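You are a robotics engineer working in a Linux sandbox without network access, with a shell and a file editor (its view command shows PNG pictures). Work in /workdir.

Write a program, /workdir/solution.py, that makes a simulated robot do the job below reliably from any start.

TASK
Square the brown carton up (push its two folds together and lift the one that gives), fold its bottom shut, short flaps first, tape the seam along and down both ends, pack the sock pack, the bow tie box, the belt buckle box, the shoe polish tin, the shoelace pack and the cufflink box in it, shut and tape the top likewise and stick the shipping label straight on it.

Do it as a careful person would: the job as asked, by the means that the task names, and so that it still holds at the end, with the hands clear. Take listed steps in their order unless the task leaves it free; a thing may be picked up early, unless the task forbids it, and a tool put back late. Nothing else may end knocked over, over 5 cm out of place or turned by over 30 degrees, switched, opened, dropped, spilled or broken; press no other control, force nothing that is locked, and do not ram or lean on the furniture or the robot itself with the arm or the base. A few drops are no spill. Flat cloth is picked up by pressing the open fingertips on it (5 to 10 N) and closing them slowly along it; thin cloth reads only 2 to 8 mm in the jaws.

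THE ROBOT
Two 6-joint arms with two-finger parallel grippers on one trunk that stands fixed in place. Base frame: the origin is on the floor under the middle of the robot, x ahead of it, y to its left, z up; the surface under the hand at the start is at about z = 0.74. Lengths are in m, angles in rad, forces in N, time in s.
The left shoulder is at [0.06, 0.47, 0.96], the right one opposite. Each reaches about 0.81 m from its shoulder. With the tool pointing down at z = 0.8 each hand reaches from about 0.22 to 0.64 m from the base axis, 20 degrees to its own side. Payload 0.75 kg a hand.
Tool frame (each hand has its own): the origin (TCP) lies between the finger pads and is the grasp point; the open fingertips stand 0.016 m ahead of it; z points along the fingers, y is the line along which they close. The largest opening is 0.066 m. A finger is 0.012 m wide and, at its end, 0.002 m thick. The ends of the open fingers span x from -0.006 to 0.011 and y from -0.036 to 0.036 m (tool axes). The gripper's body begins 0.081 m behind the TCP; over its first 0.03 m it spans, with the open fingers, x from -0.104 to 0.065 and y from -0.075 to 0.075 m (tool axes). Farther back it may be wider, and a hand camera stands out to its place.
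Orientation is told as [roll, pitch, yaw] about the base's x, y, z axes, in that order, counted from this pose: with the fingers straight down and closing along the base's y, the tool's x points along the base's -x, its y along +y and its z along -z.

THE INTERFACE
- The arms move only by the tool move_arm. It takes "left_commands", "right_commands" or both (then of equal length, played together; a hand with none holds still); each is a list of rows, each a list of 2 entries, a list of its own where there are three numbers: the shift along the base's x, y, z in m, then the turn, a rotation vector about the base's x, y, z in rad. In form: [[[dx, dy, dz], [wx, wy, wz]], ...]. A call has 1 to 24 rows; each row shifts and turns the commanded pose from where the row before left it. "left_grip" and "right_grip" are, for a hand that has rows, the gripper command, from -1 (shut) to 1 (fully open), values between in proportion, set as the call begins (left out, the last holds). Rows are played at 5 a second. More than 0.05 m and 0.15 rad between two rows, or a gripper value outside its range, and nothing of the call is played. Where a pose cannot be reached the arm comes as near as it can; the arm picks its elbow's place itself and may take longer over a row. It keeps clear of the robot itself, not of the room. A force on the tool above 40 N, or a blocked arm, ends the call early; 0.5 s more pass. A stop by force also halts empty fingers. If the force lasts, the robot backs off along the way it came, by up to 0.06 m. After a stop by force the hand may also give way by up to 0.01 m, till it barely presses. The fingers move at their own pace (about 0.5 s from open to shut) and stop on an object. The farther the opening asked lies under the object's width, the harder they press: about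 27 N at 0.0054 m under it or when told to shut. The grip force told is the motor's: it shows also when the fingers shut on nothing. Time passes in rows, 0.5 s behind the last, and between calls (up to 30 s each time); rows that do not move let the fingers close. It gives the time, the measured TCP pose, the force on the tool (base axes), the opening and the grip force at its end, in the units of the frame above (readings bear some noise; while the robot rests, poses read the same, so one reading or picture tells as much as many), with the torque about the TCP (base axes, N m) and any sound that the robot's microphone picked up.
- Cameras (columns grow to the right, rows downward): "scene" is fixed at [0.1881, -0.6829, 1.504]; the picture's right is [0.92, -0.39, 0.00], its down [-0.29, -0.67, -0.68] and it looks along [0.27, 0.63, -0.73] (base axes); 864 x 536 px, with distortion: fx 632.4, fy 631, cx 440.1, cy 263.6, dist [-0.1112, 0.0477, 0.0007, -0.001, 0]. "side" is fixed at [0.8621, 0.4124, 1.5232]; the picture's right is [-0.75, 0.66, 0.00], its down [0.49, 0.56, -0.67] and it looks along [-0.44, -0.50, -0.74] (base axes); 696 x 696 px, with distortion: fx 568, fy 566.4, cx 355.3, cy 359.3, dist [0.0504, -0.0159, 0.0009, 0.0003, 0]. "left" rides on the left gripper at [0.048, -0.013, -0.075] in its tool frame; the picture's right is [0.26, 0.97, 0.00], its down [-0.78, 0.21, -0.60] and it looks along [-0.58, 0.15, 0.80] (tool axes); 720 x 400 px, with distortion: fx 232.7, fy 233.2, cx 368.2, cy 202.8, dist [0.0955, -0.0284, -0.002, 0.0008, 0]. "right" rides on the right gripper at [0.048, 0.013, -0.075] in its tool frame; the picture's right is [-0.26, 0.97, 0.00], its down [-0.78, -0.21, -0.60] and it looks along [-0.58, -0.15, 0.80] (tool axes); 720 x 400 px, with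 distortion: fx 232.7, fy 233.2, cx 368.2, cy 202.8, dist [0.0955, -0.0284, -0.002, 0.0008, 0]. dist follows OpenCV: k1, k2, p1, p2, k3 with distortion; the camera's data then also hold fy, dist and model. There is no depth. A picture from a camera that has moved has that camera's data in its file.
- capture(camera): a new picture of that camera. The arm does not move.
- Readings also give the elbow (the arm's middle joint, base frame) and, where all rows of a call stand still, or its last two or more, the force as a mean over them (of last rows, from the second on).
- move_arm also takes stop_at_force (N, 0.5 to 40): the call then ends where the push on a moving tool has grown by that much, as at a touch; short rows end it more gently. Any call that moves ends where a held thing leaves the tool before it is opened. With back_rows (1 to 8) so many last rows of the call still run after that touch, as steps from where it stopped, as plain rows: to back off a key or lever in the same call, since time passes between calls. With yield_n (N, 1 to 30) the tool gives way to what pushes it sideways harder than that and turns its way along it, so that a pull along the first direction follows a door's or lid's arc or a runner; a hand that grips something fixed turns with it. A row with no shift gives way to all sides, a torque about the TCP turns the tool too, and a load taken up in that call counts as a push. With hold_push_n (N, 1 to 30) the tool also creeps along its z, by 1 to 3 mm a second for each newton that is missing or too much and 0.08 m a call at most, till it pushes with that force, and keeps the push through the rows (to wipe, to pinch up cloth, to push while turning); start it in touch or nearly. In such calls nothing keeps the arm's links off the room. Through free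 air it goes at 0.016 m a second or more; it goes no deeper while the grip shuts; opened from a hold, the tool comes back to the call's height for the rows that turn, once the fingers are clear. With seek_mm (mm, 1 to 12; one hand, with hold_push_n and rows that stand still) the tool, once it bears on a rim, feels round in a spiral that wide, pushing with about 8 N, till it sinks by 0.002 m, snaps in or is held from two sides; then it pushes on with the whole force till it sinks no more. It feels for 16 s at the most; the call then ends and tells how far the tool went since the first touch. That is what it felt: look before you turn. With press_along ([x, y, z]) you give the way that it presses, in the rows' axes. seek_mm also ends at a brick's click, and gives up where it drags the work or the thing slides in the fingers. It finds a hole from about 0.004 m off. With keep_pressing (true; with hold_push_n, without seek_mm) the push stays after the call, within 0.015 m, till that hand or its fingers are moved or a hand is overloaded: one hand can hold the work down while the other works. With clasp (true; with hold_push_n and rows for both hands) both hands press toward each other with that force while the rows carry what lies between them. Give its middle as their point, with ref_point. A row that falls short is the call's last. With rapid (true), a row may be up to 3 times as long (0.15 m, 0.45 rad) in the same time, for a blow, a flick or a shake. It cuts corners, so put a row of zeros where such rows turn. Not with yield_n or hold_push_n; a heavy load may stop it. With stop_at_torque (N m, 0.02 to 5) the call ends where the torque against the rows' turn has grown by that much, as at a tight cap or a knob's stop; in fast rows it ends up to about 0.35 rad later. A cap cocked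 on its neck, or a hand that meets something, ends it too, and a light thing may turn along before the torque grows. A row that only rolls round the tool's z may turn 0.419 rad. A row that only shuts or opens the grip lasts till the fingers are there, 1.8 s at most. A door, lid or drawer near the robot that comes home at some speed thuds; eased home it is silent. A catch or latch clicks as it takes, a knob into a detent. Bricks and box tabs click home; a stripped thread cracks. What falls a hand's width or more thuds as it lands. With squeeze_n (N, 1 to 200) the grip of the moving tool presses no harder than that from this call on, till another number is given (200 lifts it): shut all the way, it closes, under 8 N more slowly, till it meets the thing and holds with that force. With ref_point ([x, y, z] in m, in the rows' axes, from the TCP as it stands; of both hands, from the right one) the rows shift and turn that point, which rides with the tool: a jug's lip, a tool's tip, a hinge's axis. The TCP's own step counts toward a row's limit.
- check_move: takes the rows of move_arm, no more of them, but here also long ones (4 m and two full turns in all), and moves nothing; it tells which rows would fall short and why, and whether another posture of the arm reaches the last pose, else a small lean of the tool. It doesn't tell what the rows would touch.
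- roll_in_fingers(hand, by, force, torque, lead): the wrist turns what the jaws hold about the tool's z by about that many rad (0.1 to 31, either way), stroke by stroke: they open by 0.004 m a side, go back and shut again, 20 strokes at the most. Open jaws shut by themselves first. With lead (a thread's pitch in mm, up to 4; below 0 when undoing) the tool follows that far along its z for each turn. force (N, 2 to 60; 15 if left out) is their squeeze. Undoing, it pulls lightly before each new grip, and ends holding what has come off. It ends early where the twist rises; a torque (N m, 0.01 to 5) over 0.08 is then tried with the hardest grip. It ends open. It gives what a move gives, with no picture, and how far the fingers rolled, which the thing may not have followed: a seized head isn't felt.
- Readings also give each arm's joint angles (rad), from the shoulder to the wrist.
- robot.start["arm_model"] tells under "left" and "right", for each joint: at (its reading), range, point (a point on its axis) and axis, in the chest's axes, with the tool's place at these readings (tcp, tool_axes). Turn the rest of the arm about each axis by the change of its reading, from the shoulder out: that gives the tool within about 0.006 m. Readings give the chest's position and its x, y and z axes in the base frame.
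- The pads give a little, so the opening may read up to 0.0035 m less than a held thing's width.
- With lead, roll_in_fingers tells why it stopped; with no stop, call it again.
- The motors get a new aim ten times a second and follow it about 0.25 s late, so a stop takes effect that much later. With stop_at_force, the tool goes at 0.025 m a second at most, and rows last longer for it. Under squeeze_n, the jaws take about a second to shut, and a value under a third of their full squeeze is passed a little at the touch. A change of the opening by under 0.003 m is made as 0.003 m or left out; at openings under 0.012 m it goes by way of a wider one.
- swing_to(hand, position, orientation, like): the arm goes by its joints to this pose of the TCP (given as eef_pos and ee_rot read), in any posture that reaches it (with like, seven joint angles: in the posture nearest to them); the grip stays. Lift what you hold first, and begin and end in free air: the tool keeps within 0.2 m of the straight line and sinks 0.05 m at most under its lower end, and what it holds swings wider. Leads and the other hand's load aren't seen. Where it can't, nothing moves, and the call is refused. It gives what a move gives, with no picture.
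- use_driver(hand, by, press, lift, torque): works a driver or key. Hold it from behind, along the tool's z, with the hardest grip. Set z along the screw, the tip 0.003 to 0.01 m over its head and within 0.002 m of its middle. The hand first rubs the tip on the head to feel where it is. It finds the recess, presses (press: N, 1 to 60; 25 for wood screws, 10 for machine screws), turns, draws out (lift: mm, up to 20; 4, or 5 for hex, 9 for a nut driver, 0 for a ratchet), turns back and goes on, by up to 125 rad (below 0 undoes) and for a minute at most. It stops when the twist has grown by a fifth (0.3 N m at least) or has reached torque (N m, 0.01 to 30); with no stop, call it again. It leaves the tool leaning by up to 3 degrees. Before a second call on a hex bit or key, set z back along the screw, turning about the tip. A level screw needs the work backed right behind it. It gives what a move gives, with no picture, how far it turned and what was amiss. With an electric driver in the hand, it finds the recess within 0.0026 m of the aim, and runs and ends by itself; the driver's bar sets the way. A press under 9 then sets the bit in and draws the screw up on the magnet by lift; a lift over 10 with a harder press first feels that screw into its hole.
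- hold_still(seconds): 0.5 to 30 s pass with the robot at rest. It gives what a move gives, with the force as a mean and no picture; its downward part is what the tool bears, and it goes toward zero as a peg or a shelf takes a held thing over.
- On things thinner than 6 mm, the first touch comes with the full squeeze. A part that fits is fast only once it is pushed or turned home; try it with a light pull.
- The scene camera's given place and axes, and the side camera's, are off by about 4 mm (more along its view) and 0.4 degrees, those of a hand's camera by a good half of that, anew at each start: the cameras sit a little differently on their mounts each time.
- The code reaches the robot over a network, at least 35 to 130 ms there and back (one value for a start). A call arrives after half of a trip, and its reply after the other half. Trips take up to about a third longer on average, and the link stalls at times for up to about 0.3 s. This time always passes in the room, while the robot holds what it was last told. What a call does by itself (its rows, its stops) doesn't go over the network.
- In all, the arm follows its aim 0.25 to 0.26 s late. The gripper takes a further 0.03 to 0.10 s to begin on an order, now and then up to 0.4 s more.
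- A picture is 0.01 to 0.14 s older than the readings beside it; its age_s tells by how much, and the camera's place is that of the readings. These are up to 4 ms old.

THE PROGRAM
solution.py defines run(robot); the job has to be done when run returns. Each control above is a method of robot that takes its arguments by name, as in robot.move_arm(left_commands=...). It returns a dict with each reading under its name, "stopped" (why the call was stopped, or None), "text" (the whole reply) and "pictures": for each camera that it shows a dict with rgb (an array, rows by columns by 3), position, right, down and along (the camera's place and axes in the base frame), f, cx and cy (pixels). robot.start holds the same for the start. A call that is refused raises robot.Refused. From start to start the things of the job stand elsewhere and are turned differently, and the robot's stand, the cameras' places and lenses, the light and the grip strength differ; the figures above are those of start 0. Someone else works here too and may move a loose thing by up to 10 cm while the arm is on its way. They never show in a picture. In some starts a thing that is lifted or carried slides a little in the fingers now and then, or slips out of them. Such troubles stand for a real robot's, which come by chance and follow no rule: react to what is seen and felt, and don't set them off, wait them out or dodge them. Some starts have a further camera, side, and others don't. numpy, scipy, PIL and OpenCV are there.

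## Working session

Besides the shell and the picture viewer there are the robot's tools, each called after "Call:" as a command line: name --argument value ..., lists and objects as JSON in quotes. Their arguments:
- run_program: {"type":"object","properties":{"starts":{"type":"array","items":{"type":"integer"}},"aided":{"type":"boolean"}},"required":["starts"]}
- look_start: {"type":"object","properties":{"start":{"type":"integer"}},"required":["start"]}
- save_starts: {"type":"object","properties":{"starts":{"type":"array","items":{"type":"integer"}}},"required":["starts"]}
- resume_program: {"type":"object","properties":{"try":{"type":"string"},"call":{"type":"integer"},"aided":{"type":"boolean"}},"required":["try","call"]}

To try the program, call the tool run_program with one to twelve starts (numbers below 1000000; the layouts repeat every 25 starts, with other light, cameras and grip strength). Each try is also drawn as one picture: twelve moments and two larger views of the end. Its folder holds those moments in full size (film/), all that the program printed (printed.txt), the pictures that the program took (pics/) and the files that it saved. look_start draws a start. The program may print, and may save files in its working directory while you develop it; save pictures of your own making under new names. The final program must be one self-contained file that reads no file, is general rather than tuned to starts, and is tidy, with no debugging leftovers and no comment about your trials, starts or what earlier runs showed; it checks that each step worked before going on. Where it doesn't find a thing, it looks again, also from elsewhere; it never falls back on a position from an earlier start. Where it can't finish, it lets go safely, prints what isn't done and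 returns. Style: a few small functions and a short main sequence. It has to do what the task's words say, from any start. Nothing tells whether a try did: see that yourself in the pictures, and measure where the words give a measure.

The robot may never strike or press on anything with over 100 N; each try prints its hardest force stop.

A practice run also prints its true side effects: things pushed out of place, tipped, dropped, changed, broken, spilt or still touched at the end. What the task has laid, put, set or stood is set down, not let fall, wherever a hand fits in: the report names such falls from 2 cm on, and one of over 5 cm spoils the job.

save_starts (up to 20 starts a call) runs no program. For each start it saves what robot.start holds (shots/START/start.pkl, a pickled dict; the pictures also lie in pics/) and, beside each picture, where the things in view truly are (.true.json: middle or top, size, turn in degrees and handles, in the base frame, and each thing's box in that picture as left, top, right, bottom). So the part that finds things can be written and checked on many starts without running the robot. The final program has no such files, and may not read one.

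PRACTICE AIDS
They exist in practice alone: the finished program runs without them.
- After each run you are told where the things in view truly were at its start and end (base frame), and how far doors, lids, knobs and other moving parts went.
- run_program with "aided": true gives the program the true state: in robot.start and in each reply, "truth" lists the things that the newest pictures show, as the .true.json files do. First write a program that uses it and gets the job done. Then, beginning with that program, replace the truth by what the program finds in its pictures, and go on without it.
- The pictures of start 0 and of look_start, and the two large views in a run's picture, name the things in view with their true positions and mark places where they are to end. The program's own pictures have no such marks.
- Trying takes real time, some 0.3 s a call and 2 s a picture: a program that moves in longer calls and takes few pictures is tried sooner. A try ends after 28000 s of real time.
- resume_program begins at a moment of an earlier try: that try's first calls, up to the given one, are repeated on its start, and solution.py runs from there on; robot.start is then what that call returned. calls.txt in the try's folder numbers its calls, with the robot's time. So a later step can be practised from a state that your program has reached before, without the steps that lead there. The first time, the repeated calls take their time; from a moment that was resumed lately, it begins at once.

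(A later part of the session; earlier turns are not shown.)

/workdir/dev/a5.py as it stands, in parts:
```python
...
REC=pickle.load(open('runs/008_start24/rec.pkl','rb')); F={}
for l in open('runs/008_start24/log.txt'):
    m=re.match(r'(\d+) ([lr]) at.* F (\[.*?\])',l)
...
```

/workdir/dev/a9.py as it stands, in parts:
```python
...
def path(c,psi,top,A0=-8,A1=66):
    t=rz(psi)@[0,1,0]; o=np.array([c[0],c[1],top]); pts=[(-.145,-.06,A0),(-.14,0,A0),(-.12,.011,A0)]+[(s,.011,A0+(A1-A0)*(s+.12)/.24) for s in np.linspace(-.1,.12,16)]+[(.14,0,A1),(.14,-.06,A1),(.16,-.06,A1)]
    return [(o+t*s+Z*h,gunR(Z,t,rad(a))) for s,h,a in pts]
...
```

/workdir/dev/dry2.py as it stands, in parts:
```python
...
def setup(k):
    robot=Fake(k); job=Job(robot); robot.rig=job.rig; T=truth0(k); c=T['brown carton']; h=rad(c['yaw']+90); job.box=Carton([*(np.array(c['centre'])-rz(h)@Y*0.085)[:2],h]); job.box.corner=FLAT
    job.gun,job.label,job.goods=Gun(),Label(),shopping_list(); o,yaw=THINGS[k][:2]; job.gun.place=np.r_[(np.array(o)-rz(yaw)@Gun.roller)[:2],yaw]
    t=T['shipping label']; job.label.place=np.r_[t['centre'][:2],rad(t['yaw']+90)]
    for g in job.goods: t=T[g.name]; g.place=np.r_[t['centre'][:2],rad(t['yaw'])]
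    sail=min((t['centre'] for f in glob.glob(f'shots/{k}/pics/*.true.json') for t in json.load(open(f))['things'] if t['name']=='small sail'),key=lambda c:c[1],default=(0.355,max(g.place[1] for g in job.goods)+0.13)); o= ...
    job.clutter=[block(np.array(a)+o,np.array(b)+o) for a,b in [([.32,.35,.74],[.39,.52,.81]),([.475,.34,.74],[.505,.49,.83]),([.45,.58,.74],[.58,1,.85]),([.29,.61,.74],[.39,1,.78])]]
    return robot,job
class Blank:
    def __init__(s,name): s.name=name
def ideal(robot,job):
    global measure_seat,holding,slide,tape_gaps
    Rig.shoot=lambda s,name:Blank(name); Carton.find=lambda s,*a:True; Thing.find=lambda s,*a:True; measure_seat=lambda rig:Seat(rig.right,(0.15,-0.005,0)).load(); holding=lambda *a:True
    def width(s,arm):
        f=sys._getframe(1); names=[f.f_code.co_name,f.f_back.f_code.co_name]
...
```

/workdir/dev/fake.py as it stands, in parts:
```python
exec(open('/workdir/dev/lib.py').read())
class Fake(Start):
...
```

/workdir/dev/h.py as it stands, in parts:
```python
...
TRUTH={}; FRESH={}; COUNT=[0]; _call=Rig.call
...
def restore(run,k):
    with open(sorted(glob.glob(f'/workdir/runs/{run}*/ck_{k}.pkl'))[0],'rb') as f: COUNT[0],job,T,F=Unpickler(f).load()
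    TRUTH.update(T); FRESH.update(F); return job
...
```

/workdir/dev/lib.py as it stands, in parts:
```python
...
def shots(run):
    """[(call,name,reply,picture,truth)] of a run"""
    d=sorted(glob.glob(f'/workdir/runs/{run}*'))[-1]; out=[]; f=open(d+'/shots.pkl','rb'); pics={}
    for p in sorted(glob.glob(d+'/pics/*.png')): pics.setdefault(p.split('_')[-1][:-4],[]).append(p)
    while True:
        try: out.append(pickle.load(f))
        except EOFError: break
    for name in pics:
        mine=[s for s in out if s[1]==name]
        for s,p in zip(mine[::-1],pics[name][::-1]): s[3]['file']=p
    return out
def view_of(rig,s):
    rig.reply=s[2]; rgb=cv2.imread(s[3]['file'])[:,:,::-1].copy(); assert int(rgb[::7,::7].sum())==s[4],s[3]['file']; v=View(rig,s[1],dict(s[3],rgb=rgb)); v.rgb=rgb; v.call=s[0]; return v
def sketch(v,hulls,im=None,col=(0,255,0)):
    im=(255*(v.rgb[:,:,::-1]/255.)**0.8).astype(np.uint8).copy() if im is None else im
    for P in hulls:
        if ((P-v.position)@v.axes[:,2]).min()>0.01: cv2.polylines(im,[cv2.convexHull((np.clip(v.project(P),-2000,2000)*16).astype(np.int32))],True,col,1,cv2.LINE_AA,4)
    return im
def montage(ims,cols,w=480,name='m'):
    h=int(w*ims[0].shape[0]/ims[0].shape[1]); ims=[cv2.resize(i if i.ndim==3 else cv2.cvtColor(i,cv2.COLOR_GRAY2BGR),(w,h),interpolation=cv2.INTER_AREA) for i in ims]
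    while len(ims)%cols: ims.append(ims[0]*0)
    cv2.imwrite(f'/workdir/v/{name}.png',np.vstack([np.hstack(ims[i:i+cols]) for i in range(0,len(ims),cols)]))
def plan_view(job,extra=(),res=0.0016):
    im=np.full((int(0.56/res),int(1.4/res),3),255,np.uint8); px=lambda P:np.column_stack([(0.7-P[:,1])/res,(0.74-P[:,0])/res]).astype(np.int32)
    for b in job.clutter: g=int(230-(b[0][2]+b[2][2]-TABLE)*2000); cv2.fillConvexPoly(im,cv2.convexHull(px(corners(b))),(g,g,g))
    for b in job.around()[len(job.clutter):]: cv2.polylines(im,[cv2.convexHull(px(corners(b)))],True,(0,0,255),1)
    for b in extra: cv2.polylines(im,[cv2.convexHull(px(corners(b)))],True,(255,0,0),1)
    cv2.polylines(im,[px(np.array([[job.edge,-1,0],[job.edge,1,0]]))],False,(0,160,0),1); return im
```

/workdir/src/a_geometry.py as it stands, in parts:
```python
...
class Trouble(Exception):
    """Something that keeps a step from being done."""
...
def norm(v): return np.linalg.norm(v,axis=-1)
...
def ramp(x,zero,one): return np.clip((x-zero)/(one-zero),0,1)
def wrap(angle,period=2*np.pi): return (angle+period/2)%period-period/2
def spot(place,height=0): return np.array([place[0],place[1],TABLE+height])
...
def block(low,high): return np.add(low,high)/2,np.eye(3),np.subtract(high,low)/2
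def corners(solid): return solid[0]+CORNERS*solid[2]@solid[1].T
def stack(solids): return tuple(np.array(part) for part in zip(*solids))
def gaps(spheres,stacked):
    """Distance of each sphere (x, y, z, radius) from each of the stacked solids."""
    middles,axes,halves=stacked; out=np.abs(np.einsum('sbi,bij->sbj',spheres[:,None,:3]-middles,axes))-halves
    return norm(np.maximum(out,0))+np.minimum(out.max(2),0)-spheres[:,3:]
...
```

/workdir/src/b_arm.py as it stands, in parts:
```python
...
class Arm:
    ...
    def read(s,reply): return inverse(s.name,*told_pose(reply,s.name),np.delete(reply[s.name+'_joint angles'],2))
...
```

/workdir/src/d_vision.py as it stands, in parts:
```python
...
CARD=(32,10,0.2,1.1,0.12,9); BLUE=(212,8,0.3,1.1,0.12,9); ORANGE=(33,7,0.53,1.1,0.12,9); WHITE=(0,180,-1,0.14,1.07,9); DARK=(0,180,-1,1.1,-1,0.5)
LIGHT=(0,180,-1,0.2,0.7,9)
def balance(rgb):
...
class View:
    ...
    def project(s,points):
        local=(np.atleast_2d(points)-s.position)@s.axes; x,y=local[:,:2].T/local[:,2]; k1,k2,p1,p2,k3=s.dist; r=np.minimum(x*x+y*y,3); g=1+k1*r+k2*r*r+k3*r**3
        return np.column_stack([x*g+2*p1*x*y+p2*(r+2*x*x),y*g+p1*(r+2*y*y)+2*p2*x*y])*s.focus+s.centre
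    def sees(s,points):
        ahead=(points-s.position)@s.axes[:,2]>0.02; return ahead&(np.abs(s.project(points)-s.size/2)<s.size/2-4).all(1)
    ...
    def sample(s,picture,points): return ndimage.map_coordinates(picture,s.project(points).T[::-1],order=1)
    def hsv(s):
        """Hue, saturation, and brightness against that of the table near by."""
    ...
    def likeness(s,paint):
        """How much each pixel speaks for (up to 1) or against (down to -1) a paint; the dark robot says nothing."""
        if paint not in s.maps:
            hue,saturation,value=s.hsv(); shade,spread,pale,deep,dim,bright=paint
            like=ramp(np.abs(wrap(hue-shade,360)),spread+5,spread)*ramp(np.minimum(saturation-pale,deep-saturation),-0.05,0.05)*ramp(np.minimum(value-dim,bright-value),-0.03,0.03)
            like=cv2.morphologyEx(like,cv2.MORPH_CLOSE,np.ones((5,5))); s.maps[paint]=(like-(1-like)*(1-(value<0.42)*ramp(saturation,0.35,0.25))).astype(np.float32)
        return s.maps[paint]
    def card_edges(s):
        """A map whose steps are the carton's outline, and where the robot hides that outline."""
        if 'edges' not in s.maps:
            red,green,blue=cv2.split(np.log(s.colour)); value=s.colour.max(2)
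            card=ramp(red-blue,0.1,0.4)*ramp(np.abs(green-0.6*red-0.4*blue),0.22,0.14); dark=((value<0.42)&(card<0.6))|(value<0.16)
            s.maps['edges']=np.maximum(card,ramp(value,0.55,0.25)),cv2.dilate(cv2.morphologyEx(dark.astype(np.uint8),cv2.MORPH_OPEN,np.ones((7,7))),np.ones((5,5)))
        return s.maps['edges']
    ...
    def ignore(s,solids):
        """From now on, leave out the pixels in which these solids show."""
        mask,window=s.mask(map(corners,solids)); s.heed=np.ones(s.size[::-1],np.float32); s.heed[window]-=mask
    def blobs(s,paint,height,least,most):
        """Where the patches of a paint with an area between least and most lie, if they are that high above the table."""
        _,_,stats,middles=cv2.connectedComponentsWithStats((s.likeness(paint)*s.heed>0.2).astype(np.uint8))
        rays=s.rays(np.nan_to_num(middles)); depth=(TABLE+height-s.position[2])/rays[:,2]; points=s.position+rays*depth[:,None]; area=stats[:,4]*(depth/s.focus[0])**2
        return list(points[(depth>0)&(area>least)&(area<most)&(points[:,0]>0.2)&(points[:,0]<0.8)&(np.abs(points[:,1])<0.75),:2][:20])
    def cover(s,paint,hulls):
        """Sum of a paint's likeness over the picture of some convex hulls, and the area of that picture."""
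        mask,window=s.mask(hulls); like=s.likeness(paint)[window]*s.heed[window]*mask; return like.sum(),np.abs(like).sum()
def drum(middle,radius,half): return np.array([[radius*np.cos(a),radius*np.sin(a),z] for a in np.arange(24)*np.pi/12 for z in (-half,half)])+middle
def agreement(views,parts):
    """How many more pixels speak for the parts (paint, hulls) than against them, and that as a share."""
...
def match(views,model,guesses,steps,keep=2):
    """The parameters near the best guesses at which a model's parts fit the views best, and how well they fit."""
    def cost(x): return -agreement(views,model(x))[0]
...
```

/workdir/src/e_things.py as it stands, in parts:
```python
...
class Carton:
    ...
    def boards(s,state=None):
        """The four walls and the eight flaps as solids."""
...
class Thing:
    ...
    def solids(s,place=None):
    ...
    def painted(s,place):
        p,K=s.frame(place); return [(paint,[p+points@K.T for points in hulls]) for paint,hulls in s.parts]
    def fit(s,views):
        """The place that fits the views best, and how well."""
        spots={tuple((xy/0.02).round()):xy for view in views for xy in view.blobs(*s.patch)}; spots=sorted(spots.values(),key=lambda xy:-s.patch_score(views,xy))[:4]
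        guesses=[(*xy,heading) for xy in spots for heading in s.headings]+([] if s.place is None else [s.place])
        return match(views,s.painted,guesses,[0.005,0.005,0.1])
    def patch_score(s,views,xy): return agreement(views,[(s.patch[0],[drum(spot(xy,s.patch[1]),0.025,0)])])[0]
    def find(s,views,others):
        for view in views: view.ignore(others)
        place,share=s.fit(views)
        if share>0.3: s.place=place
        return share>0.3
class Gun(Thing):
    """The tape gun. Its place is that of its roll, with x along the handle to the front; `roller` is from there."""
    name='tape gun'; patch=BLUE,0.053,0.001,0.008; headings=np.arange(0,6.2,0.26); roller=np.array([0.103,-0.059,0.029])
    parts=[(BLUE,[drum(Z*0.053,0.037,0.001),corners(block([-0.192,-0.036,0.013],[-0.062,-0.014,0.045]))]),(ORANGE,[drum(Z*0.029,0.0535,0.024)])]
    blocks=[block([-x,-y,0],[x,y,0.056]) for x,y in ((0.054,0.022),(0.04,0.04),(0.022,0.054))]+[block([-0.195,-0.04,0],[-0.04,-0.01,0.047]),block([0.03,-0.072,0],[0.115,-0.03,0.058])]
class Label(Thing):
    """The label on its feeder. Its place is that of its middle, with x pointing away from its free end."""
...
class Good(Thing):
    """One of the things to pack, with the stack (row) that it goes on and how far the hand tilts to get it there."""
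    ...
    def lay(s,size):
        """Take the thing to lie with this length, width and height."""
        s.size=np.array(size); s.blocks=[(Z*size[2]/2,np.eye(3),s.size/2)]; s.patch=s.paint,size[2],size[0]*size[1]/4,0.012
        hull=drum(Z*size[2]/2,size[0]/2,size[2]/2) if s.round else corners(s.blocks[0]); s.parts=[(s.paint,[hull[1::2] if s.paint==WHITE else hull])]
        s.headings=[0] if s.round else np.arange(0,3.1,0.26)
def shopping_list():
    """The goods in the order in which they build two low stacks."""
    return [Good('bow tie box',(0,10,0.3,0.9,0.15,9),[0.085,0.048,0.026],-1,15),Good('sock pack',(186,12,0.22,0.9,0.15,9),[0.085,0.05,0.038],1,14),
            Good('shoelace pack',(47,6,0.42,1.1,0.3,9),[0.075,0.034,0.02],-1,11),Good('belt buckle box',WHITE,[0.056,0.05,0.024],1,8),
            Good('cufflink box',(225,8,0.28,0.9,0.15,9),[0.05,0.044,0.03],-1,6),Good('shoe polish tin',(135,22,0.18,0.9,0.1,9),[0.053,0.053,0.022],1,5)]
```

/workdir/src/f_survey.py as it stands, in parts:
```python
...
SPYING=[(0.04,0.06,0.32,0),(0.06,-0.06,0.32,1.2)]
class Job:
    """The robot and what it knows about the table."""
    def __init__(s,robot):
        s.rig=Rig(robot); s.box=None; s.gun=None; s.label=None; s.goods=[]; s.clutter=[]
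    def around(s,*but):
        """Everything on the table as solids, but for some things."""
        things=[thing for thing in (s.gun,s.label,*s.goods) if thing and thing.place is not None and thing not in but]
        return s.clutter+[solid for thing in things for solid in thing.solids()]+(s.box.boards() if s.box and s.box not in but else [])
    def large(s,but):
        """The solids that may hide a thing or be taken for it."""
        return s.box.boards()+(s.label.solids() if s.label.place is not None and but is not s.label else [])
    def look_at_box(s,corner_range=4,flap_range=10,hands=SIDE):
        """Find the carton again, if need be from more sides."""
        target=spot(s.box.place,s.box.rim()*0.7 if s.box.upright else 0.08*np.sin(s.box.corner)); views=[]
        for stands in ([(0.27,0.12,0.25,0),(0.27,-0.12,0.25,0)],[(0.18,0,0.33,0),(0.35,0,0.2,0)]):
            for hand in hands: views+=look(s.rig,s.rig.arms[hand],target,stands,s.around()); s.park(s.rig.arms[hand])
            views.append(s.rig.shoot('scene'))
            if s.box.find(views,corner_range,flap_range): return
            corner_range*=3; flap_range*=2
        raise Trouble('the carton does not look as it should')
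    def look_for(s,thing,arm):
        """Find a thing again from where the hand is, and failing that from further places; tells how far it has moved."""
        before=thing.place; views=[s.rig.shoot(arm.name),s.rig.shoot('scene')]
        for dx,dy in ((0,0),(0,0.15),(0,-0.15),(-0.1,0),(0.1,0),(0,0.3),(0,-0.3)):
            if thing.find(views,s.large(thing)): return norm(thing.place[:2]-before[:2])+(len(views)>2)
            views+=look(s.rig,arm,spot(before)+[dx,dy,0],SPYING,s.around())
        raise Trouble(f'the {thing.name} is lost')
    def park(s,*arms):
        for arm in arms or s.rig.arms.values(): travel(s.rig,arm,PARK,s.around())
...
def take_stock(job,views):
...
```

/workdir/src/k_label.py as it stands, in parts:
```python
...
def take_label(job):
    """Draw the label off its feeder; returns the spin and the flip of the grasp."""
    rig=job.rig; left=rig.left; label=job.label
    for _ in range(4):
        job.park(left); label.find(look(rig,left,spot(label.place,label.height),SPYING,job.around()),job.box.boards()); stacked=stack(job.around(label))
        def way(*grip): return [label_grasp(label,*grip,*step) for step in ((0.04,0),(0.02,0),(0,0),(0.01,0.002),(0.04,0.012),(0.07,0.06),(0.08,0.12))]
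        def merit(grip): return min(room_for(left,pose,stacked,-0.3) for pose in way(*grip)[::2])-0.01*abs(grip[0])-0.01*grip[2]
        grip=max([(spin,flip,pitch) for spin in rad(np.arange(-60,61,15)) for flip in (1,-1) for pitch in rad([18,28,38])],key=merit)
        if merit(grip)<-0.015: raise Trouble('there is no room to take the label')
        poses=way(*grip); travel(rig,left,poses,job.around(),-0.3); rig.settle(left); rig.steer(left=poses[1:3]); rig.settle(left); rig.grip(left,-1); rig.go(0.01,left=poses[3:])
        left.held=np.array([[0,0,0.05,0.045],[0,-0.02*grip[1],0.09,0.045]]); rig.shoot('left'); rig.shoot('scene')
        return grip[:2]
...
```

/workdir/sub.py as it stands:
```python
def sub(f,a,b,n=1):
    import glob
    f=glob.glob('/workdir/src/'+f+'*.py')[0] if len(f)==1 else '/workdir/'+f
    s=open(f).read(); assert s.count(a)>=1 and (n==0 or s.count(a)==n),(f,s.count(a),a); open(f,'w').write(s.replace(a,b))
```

```bash
cd /workdir; ./lg 067
```

```text
runs/067_start24
## STEP 0 find the things at call 0 0s
## 37 cal True 0.98 6s n=15 [ 0.43  -0.123 -0.004] ERR [ 1 -3  0] -0.2 
## 67 tape gun True 0.31 2.5s [ 0.476 -0.435  0.106] ERR [-3 -4] 1
## 67 label True 0.46 2.2s [ 0.59   0.223 -0.012] ERR [ 0 -2] -1
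## 67 bow tie box True 0.84 0.7s [0.508 0.16  1.587] ERR [ 1 -2] -1
## 67 sock pack True 0.88 0.7s [0.29  0.183 1.098] ERR [ 1 -1] 1
## 67 shoelace pack True 0.75 0.7s [ 0.603  0.113 -0.012] ERR [ 2 -3] 0
## 67 belt buckle box True 0.74 0.5s [0.392 0.277 1.617] ERR [2 0] -0
## 67 cufflink box True 0.87 0.8s [ 0.203 -0.094  1.78 ] ERR [-102 -369] 17
## 67 shoe polish tin True 0.45 0.6s [0.468 0.262 0.099] ERR [ 1 -2] 0
## STEP 1 make room at call 67 57s
## 71 cufflink box True 0.85 0.1s [0.303 0.272 1.49 ] ERR [-2 -3] 0
## 81 bow tie box True 0.90 0.1s [0.495 0.158 1.61 ] ERR [ 2 -2] 0
## 86 bow tie box True 0.74 0.1s [0.494 0.16  1.611] ERR [1 0] 0
## 102 bow tie box True 0.83 0.1s [0.6   0.361 0.029] ERR [3 0] -0
## 108 shoelace pack True 0.82 0.1s [0.604 0.114 0.006] ERR [ 3 -2] 1
## 123 shoelace pack True 0.80 0.1s [ 0.625  0.437 -0.942] ERR [ 1 -2] 1
## STEP 2 square the carton at call 127 106s
## 162 box True 0.89 2s [ 0.427 -0.049] 0.1 c93 [ 1 -1 -1  1] ERR [ 1 -3  0] 0.1 | ([0.426, -0.05, 0.742], -90.0, 0) wall 92 bot 0 -0 0 0 top 0 0 0 0
## STEP 3 stand it on its top flaps at call 162 138s
## 186 box True 0.93 1s [ 0.385 -0.146] 5.3 c88 [-1 -1  1  0] ERR [ 2 -2  0] 0.3 | ([0.296, -0.149, 0.879], -85.0, 90) wall 89 bot 0 -0 0 0 top . . 0 .
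## STEP 4 set it up at call 186 157s
## 217 box True 0.84 2s [ 0.383 -0.072] 54.0 c87 [-14  -1 -19   0] ERR [ 1 -3  0] -1.0 | ([0.328, -0.137, 0.879], -35.0, 90) wall 87 bot -15 -0 -19 0 top -1 . . .
## STEP 5 fold its bottom shut at call 217 179s
## 258 box True 0.82 2s [ 0.385 -0.072] 55.9 c88 [-15  93 -21  97] ERR [ 1 -3  0] -1.1 | ([0.333, -0.14, 0.879], -33.0, 90) wall 88 bot -15 103 -19 104 top . 0 . 0
## 290 box True 0.91 1s [ 0.38  -0.076] 55.7 c90 [53 93 52 97] ERR [ 2 -1  0] -0.3 | ([0.329, -0.146, 0.879], -34.0, 90) wall 90 bot 52 96 52 94 top . . . .
## STEP 6 tape its bottom at call 290 223s
## 304 box True 0.84 1s [ 0.379 -0.078] 56.3 c89 [91 93 92 97] ERR [ 2 -2  0] 0.3 | ([0.328, -0.147, 0.879], -34.0, 90) wall 90 bot 91 96 90 94 top . 0 . .
## 310 tape gun True 0.34 0.2s [ 0.475 -0.435  0.111] ERR [-4 -5] 1
   !! 375 ['heard: snap']
## 389 tape gun True 0.37 0.2s [ 0.481 -0.433  0.136] ERR [-2 -4] 1
## 402 box True 0.86 2s [ 0.384 -0.072] 56.1 c90 [85 93 87 97] ERR [ 1 -2  0] -0.9 | ([0.334, -0.142, 0.879], -33.0, 90) wall 90 bot 90 96 91 96 top -0 0 . 0
## STEP 7 lay it down at call 412 316s
## 449 box True 0.84 1s [ 0.379 -0.039] 22.5 c90 [-3 -1  1  0] ERR [ 0 -2  0] -0.5 | ([0.378, -0.036, 0.915], -67.0, 180) wall 90 bot 90 94 90 94 top 0 0 . -0
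## STEP 8 stand it on its bottom at call 449 341s
## 473 box True 0.90 2s [ 0.387 -0.152] 5.9 c90 [1 0 2 1] ERR [ 2 -3  1] -0.1 | ([0.471, -0.14, 0.795], -84.0, 90) wall 90 bot 90 . . . top 0 0 1 -0
## STEP 9 set it up at call 473 363s
## 505 box True 0.87 2s [ 0.382 -0.07 ] 54.4 c91 [-14   0 -19   2] ERR [ 1 -3  1] -0.6 | ([0.431, 0.004, 0.795], -35.0, 90) wall 90 bot 90 . 90 . top -19 0 -16 -0
## STEP 10 pack the goods at call 505 387s
## 509 bow tie box True 0.85 0.1s [0.6   0.361 0.027] ERR [3 0] -0
## 518 bow tie box True 0.75 0.1s [0.651 0.339 3.089] ERR [ 3 -1] 1
## 521 bow tie box True 0.86 0.1s [0.652 0.338 3.077] ERR [ 4 -2] 0
## 541 sock pack True 0.89 0.1s [0.289 0.183 1.075] ERR [ 0 -1] -0
## 561 shoelace pack True 0.84 0.1s [ 0.627  0.437 -0.954] ERR [ 3 -2] 0
## 578 belt buckle box True 0.83 0.1s [0.252 0.122 2.115] ERR [-138 -155] 28
## 582 belt buckle box True 0.84 0.1s [0.388 0.275 1.616] ERR [-2 -2] -0
## 586 belt buckle box True 0.93 0.1s [0.258 0.139 1.778] ERR [-132 -138] 9
## 591 belt buckle box True 0.81 0.1s [0.389 0.275 1.619] ERR [-1 -2] -0
## 595 belt buckle box True 0.99 0.1s [0.259 0.141 1.774] ERR [-131 -136] 9
## 600 belt buckle box True 0.81 0.1s [0.389 0.275 1.619] ERR [-1 -2] -0
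## 604 belt buckle box True 0.97 0.1s [0.259 0.14  1.733] ERR [-131 -137] 6
## 609 belt buckle box True 1.00 0.1s [ 0.268 -0.34   0.768] ERR [-122 -617] 41
## FAILED 10 pack the goods Trouble('the belt buckle box could not be picked up') 
  File "solution.py", line 1028, in run
  File "solution.py", line 689, in pack
  File "solution.py", line 682, in stow
  File "solution.py", line 629, in take
```

View /workdir/runs/067_start24/film.png

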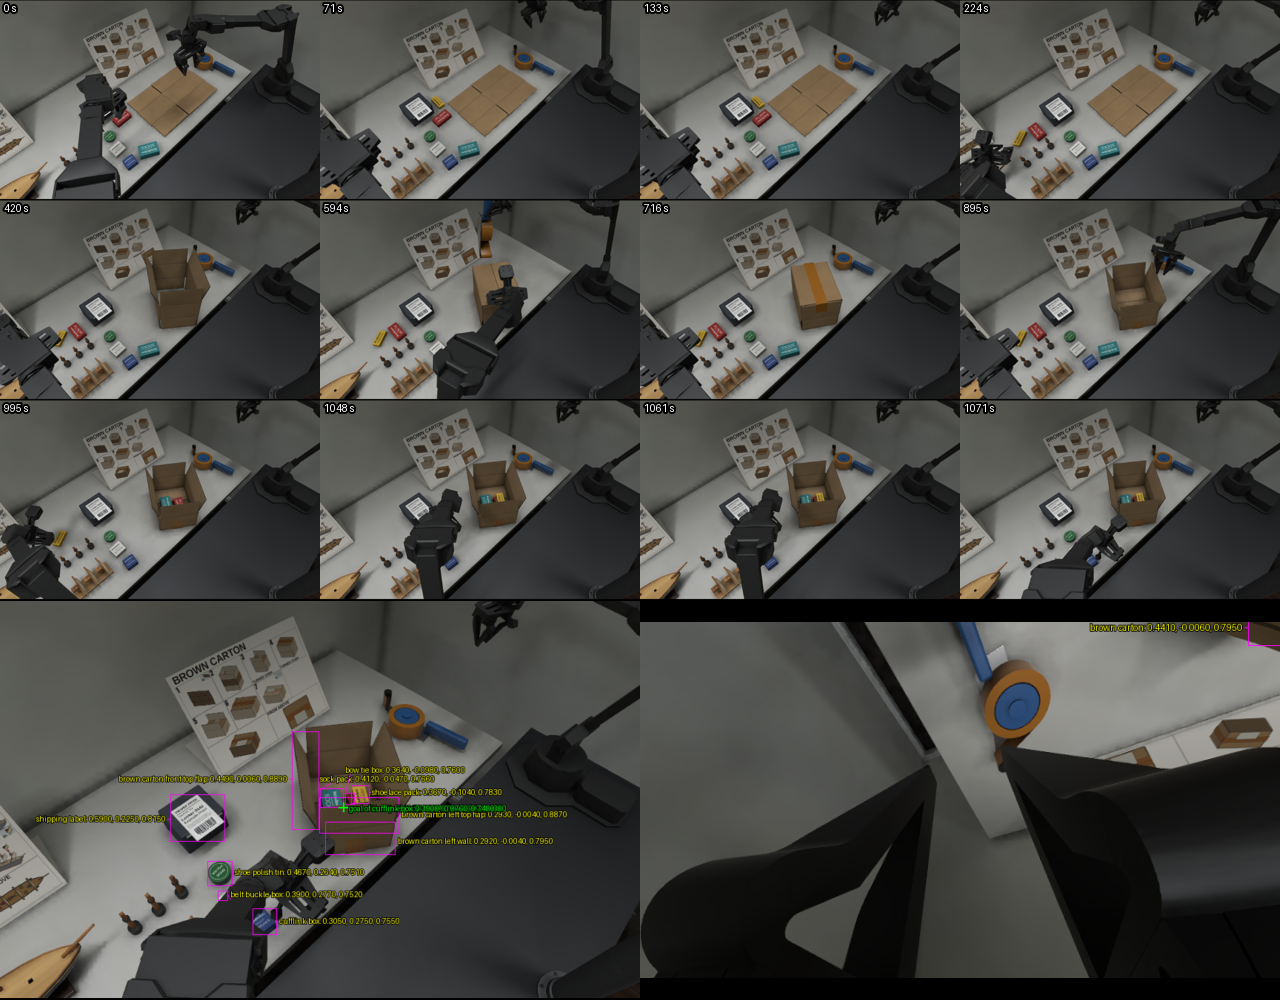

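```bash
cd /workdir; cat > dev/look.py <<'E'
"""look.py RUN STEP calls... : pictures of a run with the job's things (from checkpoint STEP) drawn in"""
exec(open('/workdir/dev/lib.py').read())
run,step=sys.argv[1:3]; job=restore(run,step); S={s[0]:s for s in shots(run)}; ims=[]
for c in sys.argv[3:]:
    a,*b=map(int,c.split('-'))
    for n in range(a,(b or [a])[0]+1):
        if n in S:
            v=view_of(job.rig,S[n]); im=sketch(v,[corners(b) for b in job.around()[len(job.clutter):]] if os.environ.get('DRAW') else []); cv2.putText(im,str(n),(5,25),0,0.8,(0,255,255),2); ims.append(cv2.resize(im,(720,400)))
montage(ims,int(os.environ.get('COLS',3)),int(os.environ.get('W',520)))
E
python3 dev/look.py 067 10 576-578 584-586 608-609; python3 - <<'E'
exec(open('/workdir/dev/lib.py').read())
job=restore('067',2); cv2.imwrite('/workdir/v/p.png',plan_view(job,res=0.0013)); print(job.edge,len(job.clutter))
E
```

```text
0.23 160
```

View /workdir/v/m.png

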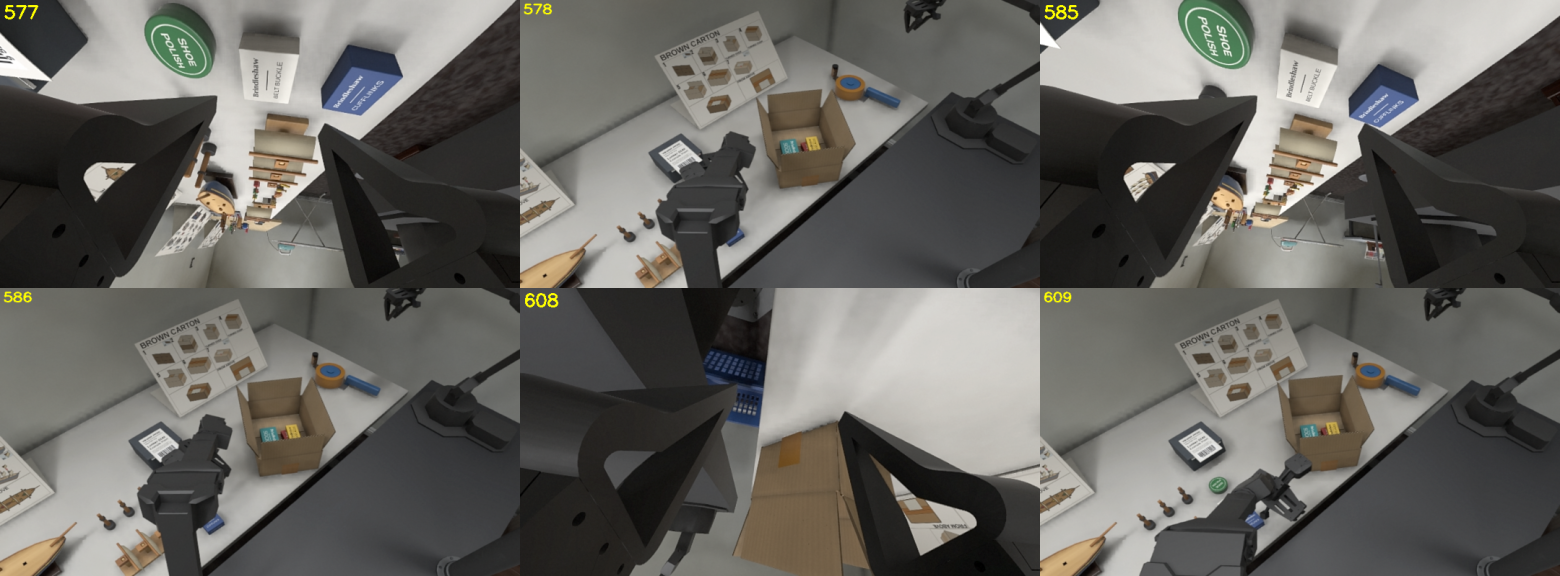

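View /workdir/v/p.png

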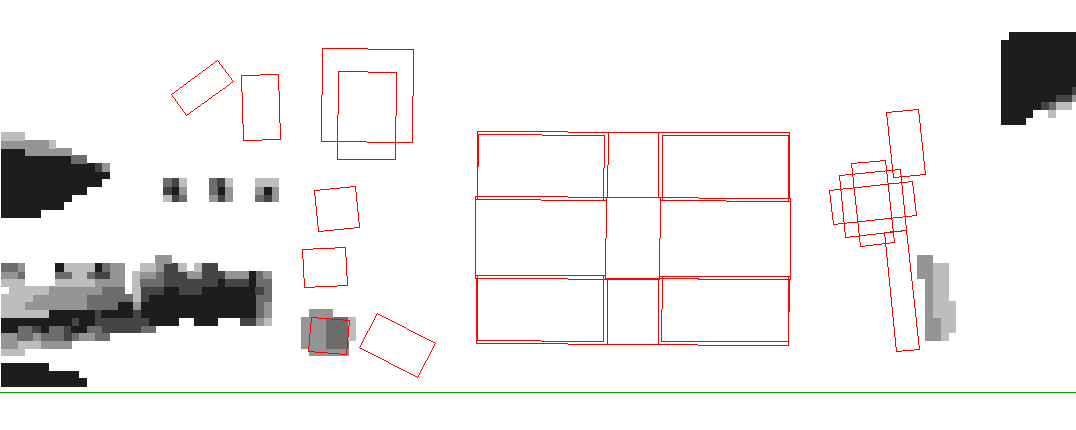

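```bash
cd /workdir; cat > /tmp/x.py <<'E'
exec(open('/workdir/dev/lib.py').read())
job=restore('067',2); S={s[0]:s for s in shots('067')}; ims=[]
def crop(v,im,c,r):
    p=v.project(c)[0]; R=int(r*v.focus[0]/norm(c-v.position)); return cv2.resize(cv2.getRectSubPix(im,(2*R,2*R),tuple(map(float,p))),(260,260))
print([ (n,S[n][1]) for n in S if n<70 or 305<n<312])
for n in (309,310,[n for n in S if S[n][1]=='right'][4]):
    v=view_of(job.rig,S[n]); P=job.gun.painted(job.gun.place); c=spot(job.gun.place)-X*0.04
    ims.append(crop(v,sketch(v,[h for _,H in P for h in H]),c,0.16))
    for paint in (BLUE,ORANGE): ims.append(crop(v,((v.likeness(paint)+1)*127).astype(np.uint8),c,0.16))
    print(n,[np.round(v.cover(*p)) for p in P])
b=job.goods[3]; c=spot(b.place)
for n in (577,585,609):
    v=view_of(job.rig,S[n]); val=v.hsv()[2]; k=int(0.005*v.focus[0]/norm(c-v.position))*2+3
    bh=cv2.morphologyEx(val,cv2.MORPH_BLACKHAT,np.ones((k,k)))
    ims+=[crop(v,sketch(v,[]),c,0.1),crop(v,((v.likeness(WHITE)+1)*127).astype(np.uint8),c,0.1),crop(v,np.clip(bh*800,0,255).astype(np.uint8),c,0.1)]
montage(ims,6,260)
E
python3 /tmp/x.py
```

```text
[(5, 'scene'), (7, 'right'), (9, 'right'), (11, 'right'), (13, 'right'), (15, 'right'), (17, 'right'), (19, 'right'), (23, 'left'), (25, 'left'), (27, 'left'), (29, 'left'), (31, 'left'), (33, 'left'), (35, 'left'), (37, 'scene'), (39, 'right'), (41, 'right'), (44, 'left'), (46, 'left'), (48, 'left'), (50, 'left'), (52, 'left'), (54, 'left'), (56, 'left'), (58, 'left'), (60, 'left'), (62, 'left'), (64, 'left'), (66, 'left'), (309, 'right'), (310, 'scene')]
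309 [array([17204., 21218.], dtype=float32), array([-1823., 25434.], dtype=float32)]
310 [array([1218., 1667.], dtype=float32), array([ 140., 1966.], dtype=float32)]
15 [array([0., 0.], dtype=float32), array([0., 0.], dtype=float32)]
```

View /workdir/v/m.png

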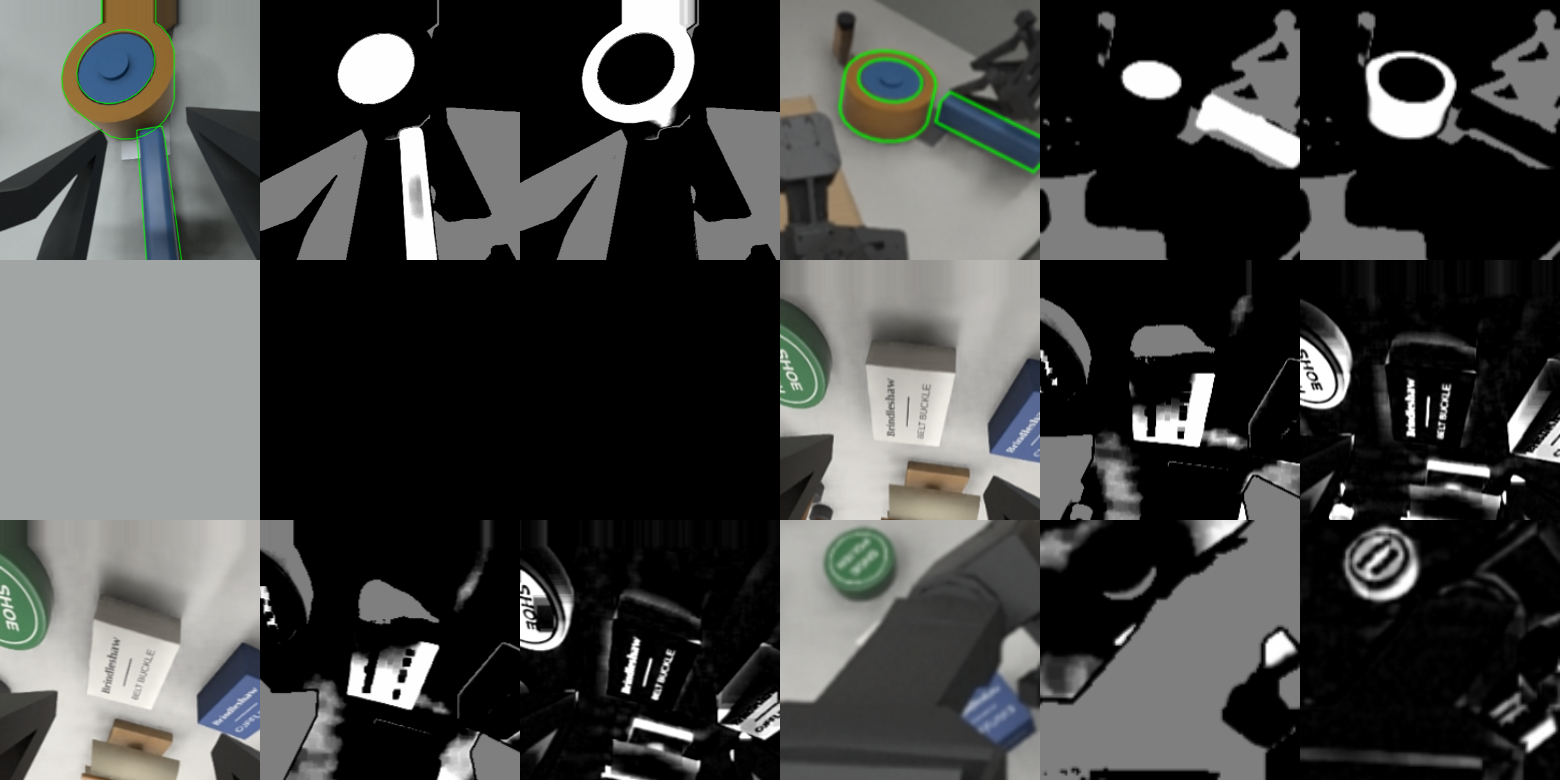

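```bash
cd /workdir; python3 - <<'E'
exec(open('/workdir/sub.py').read())
sub('d',"LIGHT=(0,180,-1,0.2,0.7,9)","LIGHT=(0,180,-1,0.2,0.7,9); PRINT='grey print on a light ground'")
sub('d','''        if paint not in s.maps:
            hue,saturation,value=s.hsv(); shade,spread,pale,deep,dim,bright=paint
            like=ramp(np.abs(wrap(hue-shade,360)),spread+5,spread)*ramp(np.minimum(saturation-pale,deep-saturation),-0.05,0.05)*ramp(np.minimum(value-dim,bright-value),-0.03,0.03)
            like=cv2.morphologyEx(like,cv2.MORPH_CLOSE,np.ones((5,5))); s.maps[paint]=(like-(1-like)*(1-(value<0.42)*ramp(saturation,0.35,0.25))).astype(np.float32)
        return s.maps[paint]''','''        if paint not in s.maps:
            hue,saturation,value=s.hsv()
            def closed(picture,size): return cv2.morphologyEx(picture,cv2.MORPH_CLOSE,np.ones([2*round(size*s.focus[0]/max(s.position[2]-TABLE,0.1)/2)+3]*2))
            if paint==PRINT:
                ground=closed(value,0.005); plain=cv2.erode(ramp(saturation,0.2,0.14)*ramp(value,0.25,0.35),np.ones((5,5)))
                like=closed(ramp(ground-value,0.05,0.1)*ramp(ground,0.8,0.9)*plain,0.013)
            else:
                shade,spread,pale,deep,dim,bright=paint; like=ramp(np.abs(wrap(hue-shade,360)),spread+5,spread)*ramp(np.minimum(value-dim,bright-value),-0.03,0.03)
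                like=closed(like*ramp(np.minimum(saturation-pale,deep-saturation),-0.05,0.05),0.003)
            s.maps[paint]=(like-(1-like)*(1-(value<0.42)*ramp(saturation,0.35,0.25))).astype(np.float32)
        return s.maps[paint]''')
sub('e',"parts=[(BLUE,[drum(Z*0.053,0.037,0.001),corners(block([-0.192,-0.036,0.013],[-0.062,-0.014,0.045]))]),(ORANGE,[drum(Z*0.029,0.0535,0.024)])]",
"parts=[(BLUE,[corners(block([-0.192,-0.036,0.013],[-0.062,-0.014,0.045]))]),(ORANGE,[drum(Z*0.029,0.0535,0.024)])]+[(BLUE,[drum(Z*0.053,0.037,0.001)])]*2")
sub('e','''s.patch=s.paint,size[2],size[0]*size[1]/4,0.012
        hull=drum(Z*size[2]/2,size[0]/2,size[2]/2) if s.round else corners(s.blocks[0]); s.parts=[(s.paint,[hull[1::2] if s.paint==WHITE else hull])]''',
'''s.patch=s.paint,size[2],size[0]*size[1]/8,0.012
        hull=drum(Z*size[2]/2,size[0]/2,size[2]/2) if s.round else corners(s.blocks[0])
        s.parts=[(PRINT,[hull[1::2]*[0.75,0.52,1]])]*5+[(WHITE,[hull[1::2]])] if s.paint==PRINT else [(s.paint,[hull])]''')
sub('e',"Good('belt buckle box',WHITE,","Good('belt buckle box',PRINT,")
sub('e','''    def fit(s,views):
        """The place that fits the views best, and how well."""
        spots={tuple((xy/0.02).round()):xy for view in views for xy in view.blobs(*s.patch)}; spots=sorted(spots.values(),key=lambda xy:-s.patch_score(views,xy))[:4]
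        guesses=[(*xy,heading) for xy in spots for heading in s.headings]+([] if s.place is None else [s.place])
        return match(views,s.painted,guesses,[0.005,0.005,0.1])
    def patch_score(s,views,xy): return agreement(views,[(s.patch[0],[drum(spot(xy,s.patch[1]),0.025,0)])])[0]
    def find(s,views,others):
        for view in views: view.ignore(others)
        place,share=s.fit(views)
        if share>0.3: s.place=place
        return share>0.3''','''    def fit(s,views,allowed):
        """The place that fits the views best, among the allowed ones, and how well."""
        spots={tuple((xy/0.02).round()):xy for view in views for xy in view.blobs(*s.patch) if allowed(xy)}; spots=sorted(spots.values(),key=lambda xy:-s.patch_score(views,xy))[:4]
        guesses=[(*xy,heading) for xy in spots for heading in s.headings]+([] if s.place is None else [s.place])
        return match(views,s.painted,guesses,[0.005,0.005,0.1])
    def patch_score(s,views,xy): return agreement(views,[(s.patch[0],[drum(spot(xy,s.patch[1]),0.016,0)])])[0]
    def find(s,views,others,edge,reach=np.inf):
        """Take the thing's place from the views, if they show it beyond the table's edge and within reach of where it was."""
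        def allowed(xy): return edge+0.005<xy[0]<0.72 and (s.place is None or norm(xy-s.place[:2])<reach)
        for view in views: view.ignore(others)
        place,share=s.fit(views,allowed); found=share>0.3 and allowed(place[:2])
        if found: s.place=place
        return found''')
sub('f',"if thing.find(views,s.large(thing)): return","if thing.find(views,s.large(thing),s.edge,0.14 if len(views)<5 else 1): return")
sub('f','''    job.gun,job.label,job.goods=Gun(),Label(),shopping_list()
    for thing in (job.gun,job.label,*job.goods):
        if not thing.find(views,job.large(thing)): raise Trouble(f'the {thing.name} was not found')
    map_clutter(job,views)
def map_clutter(job,views):
    """Whatever else stands on the table: the space through which no two views show the bare top, as columns."""
    grid=np.moveaxis(np.mgrid[0.2:0.699:0.005,-0.7:0.699:0.005,TABLE+0.002:TABLE+0.1:0.02],0,-1); points=grid.reshape(-1,3); votes=0
    for view in views:
        _,saturation,value=view.hsv(); votes+=view.sees(points)&(view.sample(((saturation<0.13)&(value>0.6)).astype(np.float32),points)>0.9)
    heights=0.02*np.cumprod(votes.reshape(grid.shape[:3])<2,axis=2).sum(2); floor=grid[:,:,0].reshape(-1,3)
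    job.clutter=[]; job.edge=grid[np.argmax((heights[:,40:-40]==0).mean(1)>0.3),0,0,0]; known=stack([(spot(middle),M,half) for middle,M,half in job.around()])
    heights[(gaps(np.column_stack([floor,np.full(len(floor),0.014)]),known).min(1).reshape(heights.shape)<0)|(grid[:,:,0,0]<job.edge+0.01)]=0''',
'''    heights=carve(views); job.edge=GRID[np.argmax((heights[:,40:-40]==0).mean(1)>0.3),0,0,0]; job.gun,job.label,job.goods=Gun(),Label(),shopping_list()
    for thing in (job.gun,job.label,*job.goods):
        if not thing.find(views,job.large(thing),job.edge): raise Trouble(f'the {thing.name} was not found')
    map_clutter(job,heights)
def carve(views):
    """For each spot of the grid, the height up to which no two views show the bare table through it."""
    points=GRID.reshape(-1,3); votes=0
    for view in views:
        _,saturation,value=view.hsv(); votes+=view.sees(points)&(view.sample(((saturation<0.13)&(value>0.6)).astype(np.float32),points)>0.9)
    return 0.02*np.cumprod(votes.reshape(GRID.shape[:3])<2,axis=2).sum(2)
def map_clutter(job,heights):
    """Whatever else stands on the table, as blocks."""
    floor=GRID[:,:,0].reshape(-1,3); job.clutter=[]; known=stack([(spot(middle),M,half) for middle,M,half in job.around()])
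    heights[(gaps(np.column_stack([floor,np.full(len(floor),0.014)]),known).min(1).reshape(heights.shape)<0)|(GRID[:,:,0,0]<job.edge+0.01)]=0''')
sub('f',"class Job:","GRID=np.moveaxis(np.mgrid[0.2:0.699:0.005,-0.7:0.699:0.005,TABLE+0.002:TABLE+0.1:0.02],0,-1)\nclass Job:")
sub('k',"job.box.boards()); stacked","job.box.boards(),job.edge,0.14); stacked")
E
cat > dev/bench.py <<'E'
"""bench.py RUN.. : redo the survey and the re-finds of runs on their pictures"""
exec(open('/workdir/dev/lib.py').read())
import re
def log(*a): print(*a)
only=os.environ.get('ONLY','')
for run in sys.argv[1:]:
    d=sorted(glob.glob(f'runs/{run}*'))[-1]; L=open(d+'/log.txt').read(); S=shots(run); job=restore(run,1 if os.path.exists(d+'/ck_1.pkl') else 'fail'); end=COUNT[0]
    views=[view_of(job.rig,s) for s in S if s[0]<=end][1:]
    for s in S:
        if s[0]<=end: TRUTH.update({t['name']:t for t in s[5]})
    try: take_stock(job,views)
    except Trouble as e: print(e)
    cv2.imwrite(f'/tmp/off/map{run[:3]}.png',plan_view(job))
    for n,name in re.findall(r'## (\d+) ([a-z ]+) (?:True|False)',L):
        n=int(n); th=[t for t in (job.gun,job.label,*job.goods) if t.name==name]
        if n>end and th and only in name:
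            two=[s for s in S if n-2<s[0]<=n]; [TRUTH.update({t['name']:t for t in s[5]}) for s in two]; COUNT[0]=n; t=TRUTH.get(name)
            if t: th[0].place[:2]=np.array(t['centre'][:2])+0.02
            th[0].find([view_of(job.rig,s) for s in two],job.label.solids() if name!='label' else [],job.edge,0.14)
E
python3 dev/bench.py 066 067
```

```text
## 57 tape gun True 0.47 2.0s [ 0.635 -0.697  6.08 ] ERR [ 0 -3] -1
## 57 label True 0.66 1.5s [ 0.639 -0.089  0.07 ] ERR [-1 -4] -1
## 57 bow tie box True 0.80 0.5s [ 0.386 -0.155  1.544] ERR [-1 -2] -1
## 57 sock pack True 0.83 0.6s [ 0.343 -0.025  1.609] ERR [ 1 -3] -4
## 57 shoelace pack True 0.78 0.5s [ 0.502 -0.097  0.437] ERR [ 1 -3] 1
## 57 belt buckle box True 0.52 1.8s [0.447 0.037 1.593] ERR [2 1] -2
## 57 cufflink box True 0.55 0.5s [ 0.485 -0.708  2.755] ERR [ 175 -809] -34
## 57 shoe polish tin True 0.67 0.4s [ 0.543  0.008 -0.021] ERR [-3 -2] 0
## 67 tape gun True 0.38 2.5s [ 0.475 -0.435  0.107] ERR [-3 -4] 1
## 67 label True 0.46 1.9s [ 0.59   0.223 -0.012] ERR [ 0 -2] -1
## 67 bow tie box True 0.84 0.6s [0.508 0.16  1.585] ERR [ 1 -2] -1
## 67 sock pack True 0.88 0.6s [0.29  0.183 1.098] ERR [ 1 -1] 1
## 67 shoelace pack True 0.75 0.5s [ 0.603  0.113 -0.012] ERR [ 2 -3] 0
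## 67 belt buckle box True 0.58 2.1s [0.392 0.277 1.607] ERR [2 0] -1
## 67 cufflink box True 0.59 0.5s [0.307 0.275 1.487] ERR [2 0] 0
## 67 shoe polish tin True 0.45 0.5s [0.468 0.262 0.099] ERR [ 1 -2] 0
## 71 cufflink box True 0.85 0.1s [0.303 0.272 1.49 ] ERR [-2 -3] 0
## 81 bow tie box True 0.90 0.1s [0.495 0.158 1.608] ERR [ 2 -2] 0
## 86 bow tie box True 0.77 0.1s [0.494 0.16  1.615] ERR [1 0] 1
## 102 bow tie box True 0.84 0.1s [0.6  0.36 0.03] ERR [ 3 -1] -0
## 108 shoelace pack True 0.82 0.1s [0.604 0.114 0.013] ERR [ 3 -2] 2
## 123 shoelace pack True 0.80 0.1s [0.625 0.437 2.202] ERR [ 1 -2] 1
## 310 tape gun True 0.43 0.2s [ 0.475 -0.435  0.112] ERR [-4 -5] 1
## 389 tape gun True 0.45 0.2s [ 0.481 -0.433  0.135] ERR [-3 -4] 1
## 509 bow tie box True 0.86 0.1s [0.6   0.361 0.026] ERR [3 0] -1
## 518 bow tie box True 0.78 0.1s [ 0.651  0.339 -0.053] ERR [ 3 -1] 1
## 521 bow tie box True 0.87 0.1s [0.652 0.338 3.076] ERR [ 4 -2] 0
## 541 sock pack True 0.89 0.1s [0.289 0.183 1.075] ERR [ 0 -1] -0
## 561 shoelace pack True 0.83 0.1s [0.627 0.437 2.185] ERR [ 3 -2] 0
## 578 belt buckle box True 0.45 0.2s [0.389 0.278 0.366] ERR [-1  1] 18
## 582 belt buckle box True 0.89 0.2s [0.389 0.274 1.621] ERR [-1 -3] -0
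## 586 belt buckle box True 0.61 0.2s [0.394 0.28  0.36 ] ERR [4 3] 18
## 591 belt buckle box True 0.91 0.2s [0.39  0.277 1.645] ERR [0 0] 1
## 595 belt buckle box True 0.53 0.2s [0.396 0.28  0.211] ERR [6 3] 9
## 600 belt buckle box True 0.92 0.2s [0.39  0.277 1.608] ERR [0 0] -1
## 604 belt buckle box True 0.58 0.2s [0.394 0.28  0.365] ERR [4 3] 18
## 609 belt buckle box False 0.00 0.1s [0.41  0.297 0.365] ERR [20 20] 18
```

```bash
cd /workdir; cat > /tmp/x.py <<'E'
exec(open('/workdir/dev/lib.py').read())
job=restore('067',2); S={s[0]:s for s in shots('067')}; ims=[]
def crop(v,im,c,r):
    p=v.project(c)[0]; R=int(r*v.focus[0]/norm(c-v.position)); return cv2.resize(cv2.getRectSubPix(im,(2*R,2*R),tuple(map(float,p))),(260,260))
b=job.goods[3]; b.paint=PRINT; b.lay(b.size); c=spot(b.place,0.024); H=[h for _,H in b.painted(b.place) for h in H]
for n in (577,585,581,56,58,37):
    v=view_of(job.rig,S[n]); im=cv2.cvtColor(((v.likeness(PRINT)+1)*127).astype(np.uint8),cv2.COLOR_GRAY2BGR)
    ims+=[crop(v,sketch(v,H),c,0.06),crop(v,sketch(v,H,im),c,0.06)]
montage(ims,6,260)
E
python3 /tmp/x.py
```

```text
(no output)
```

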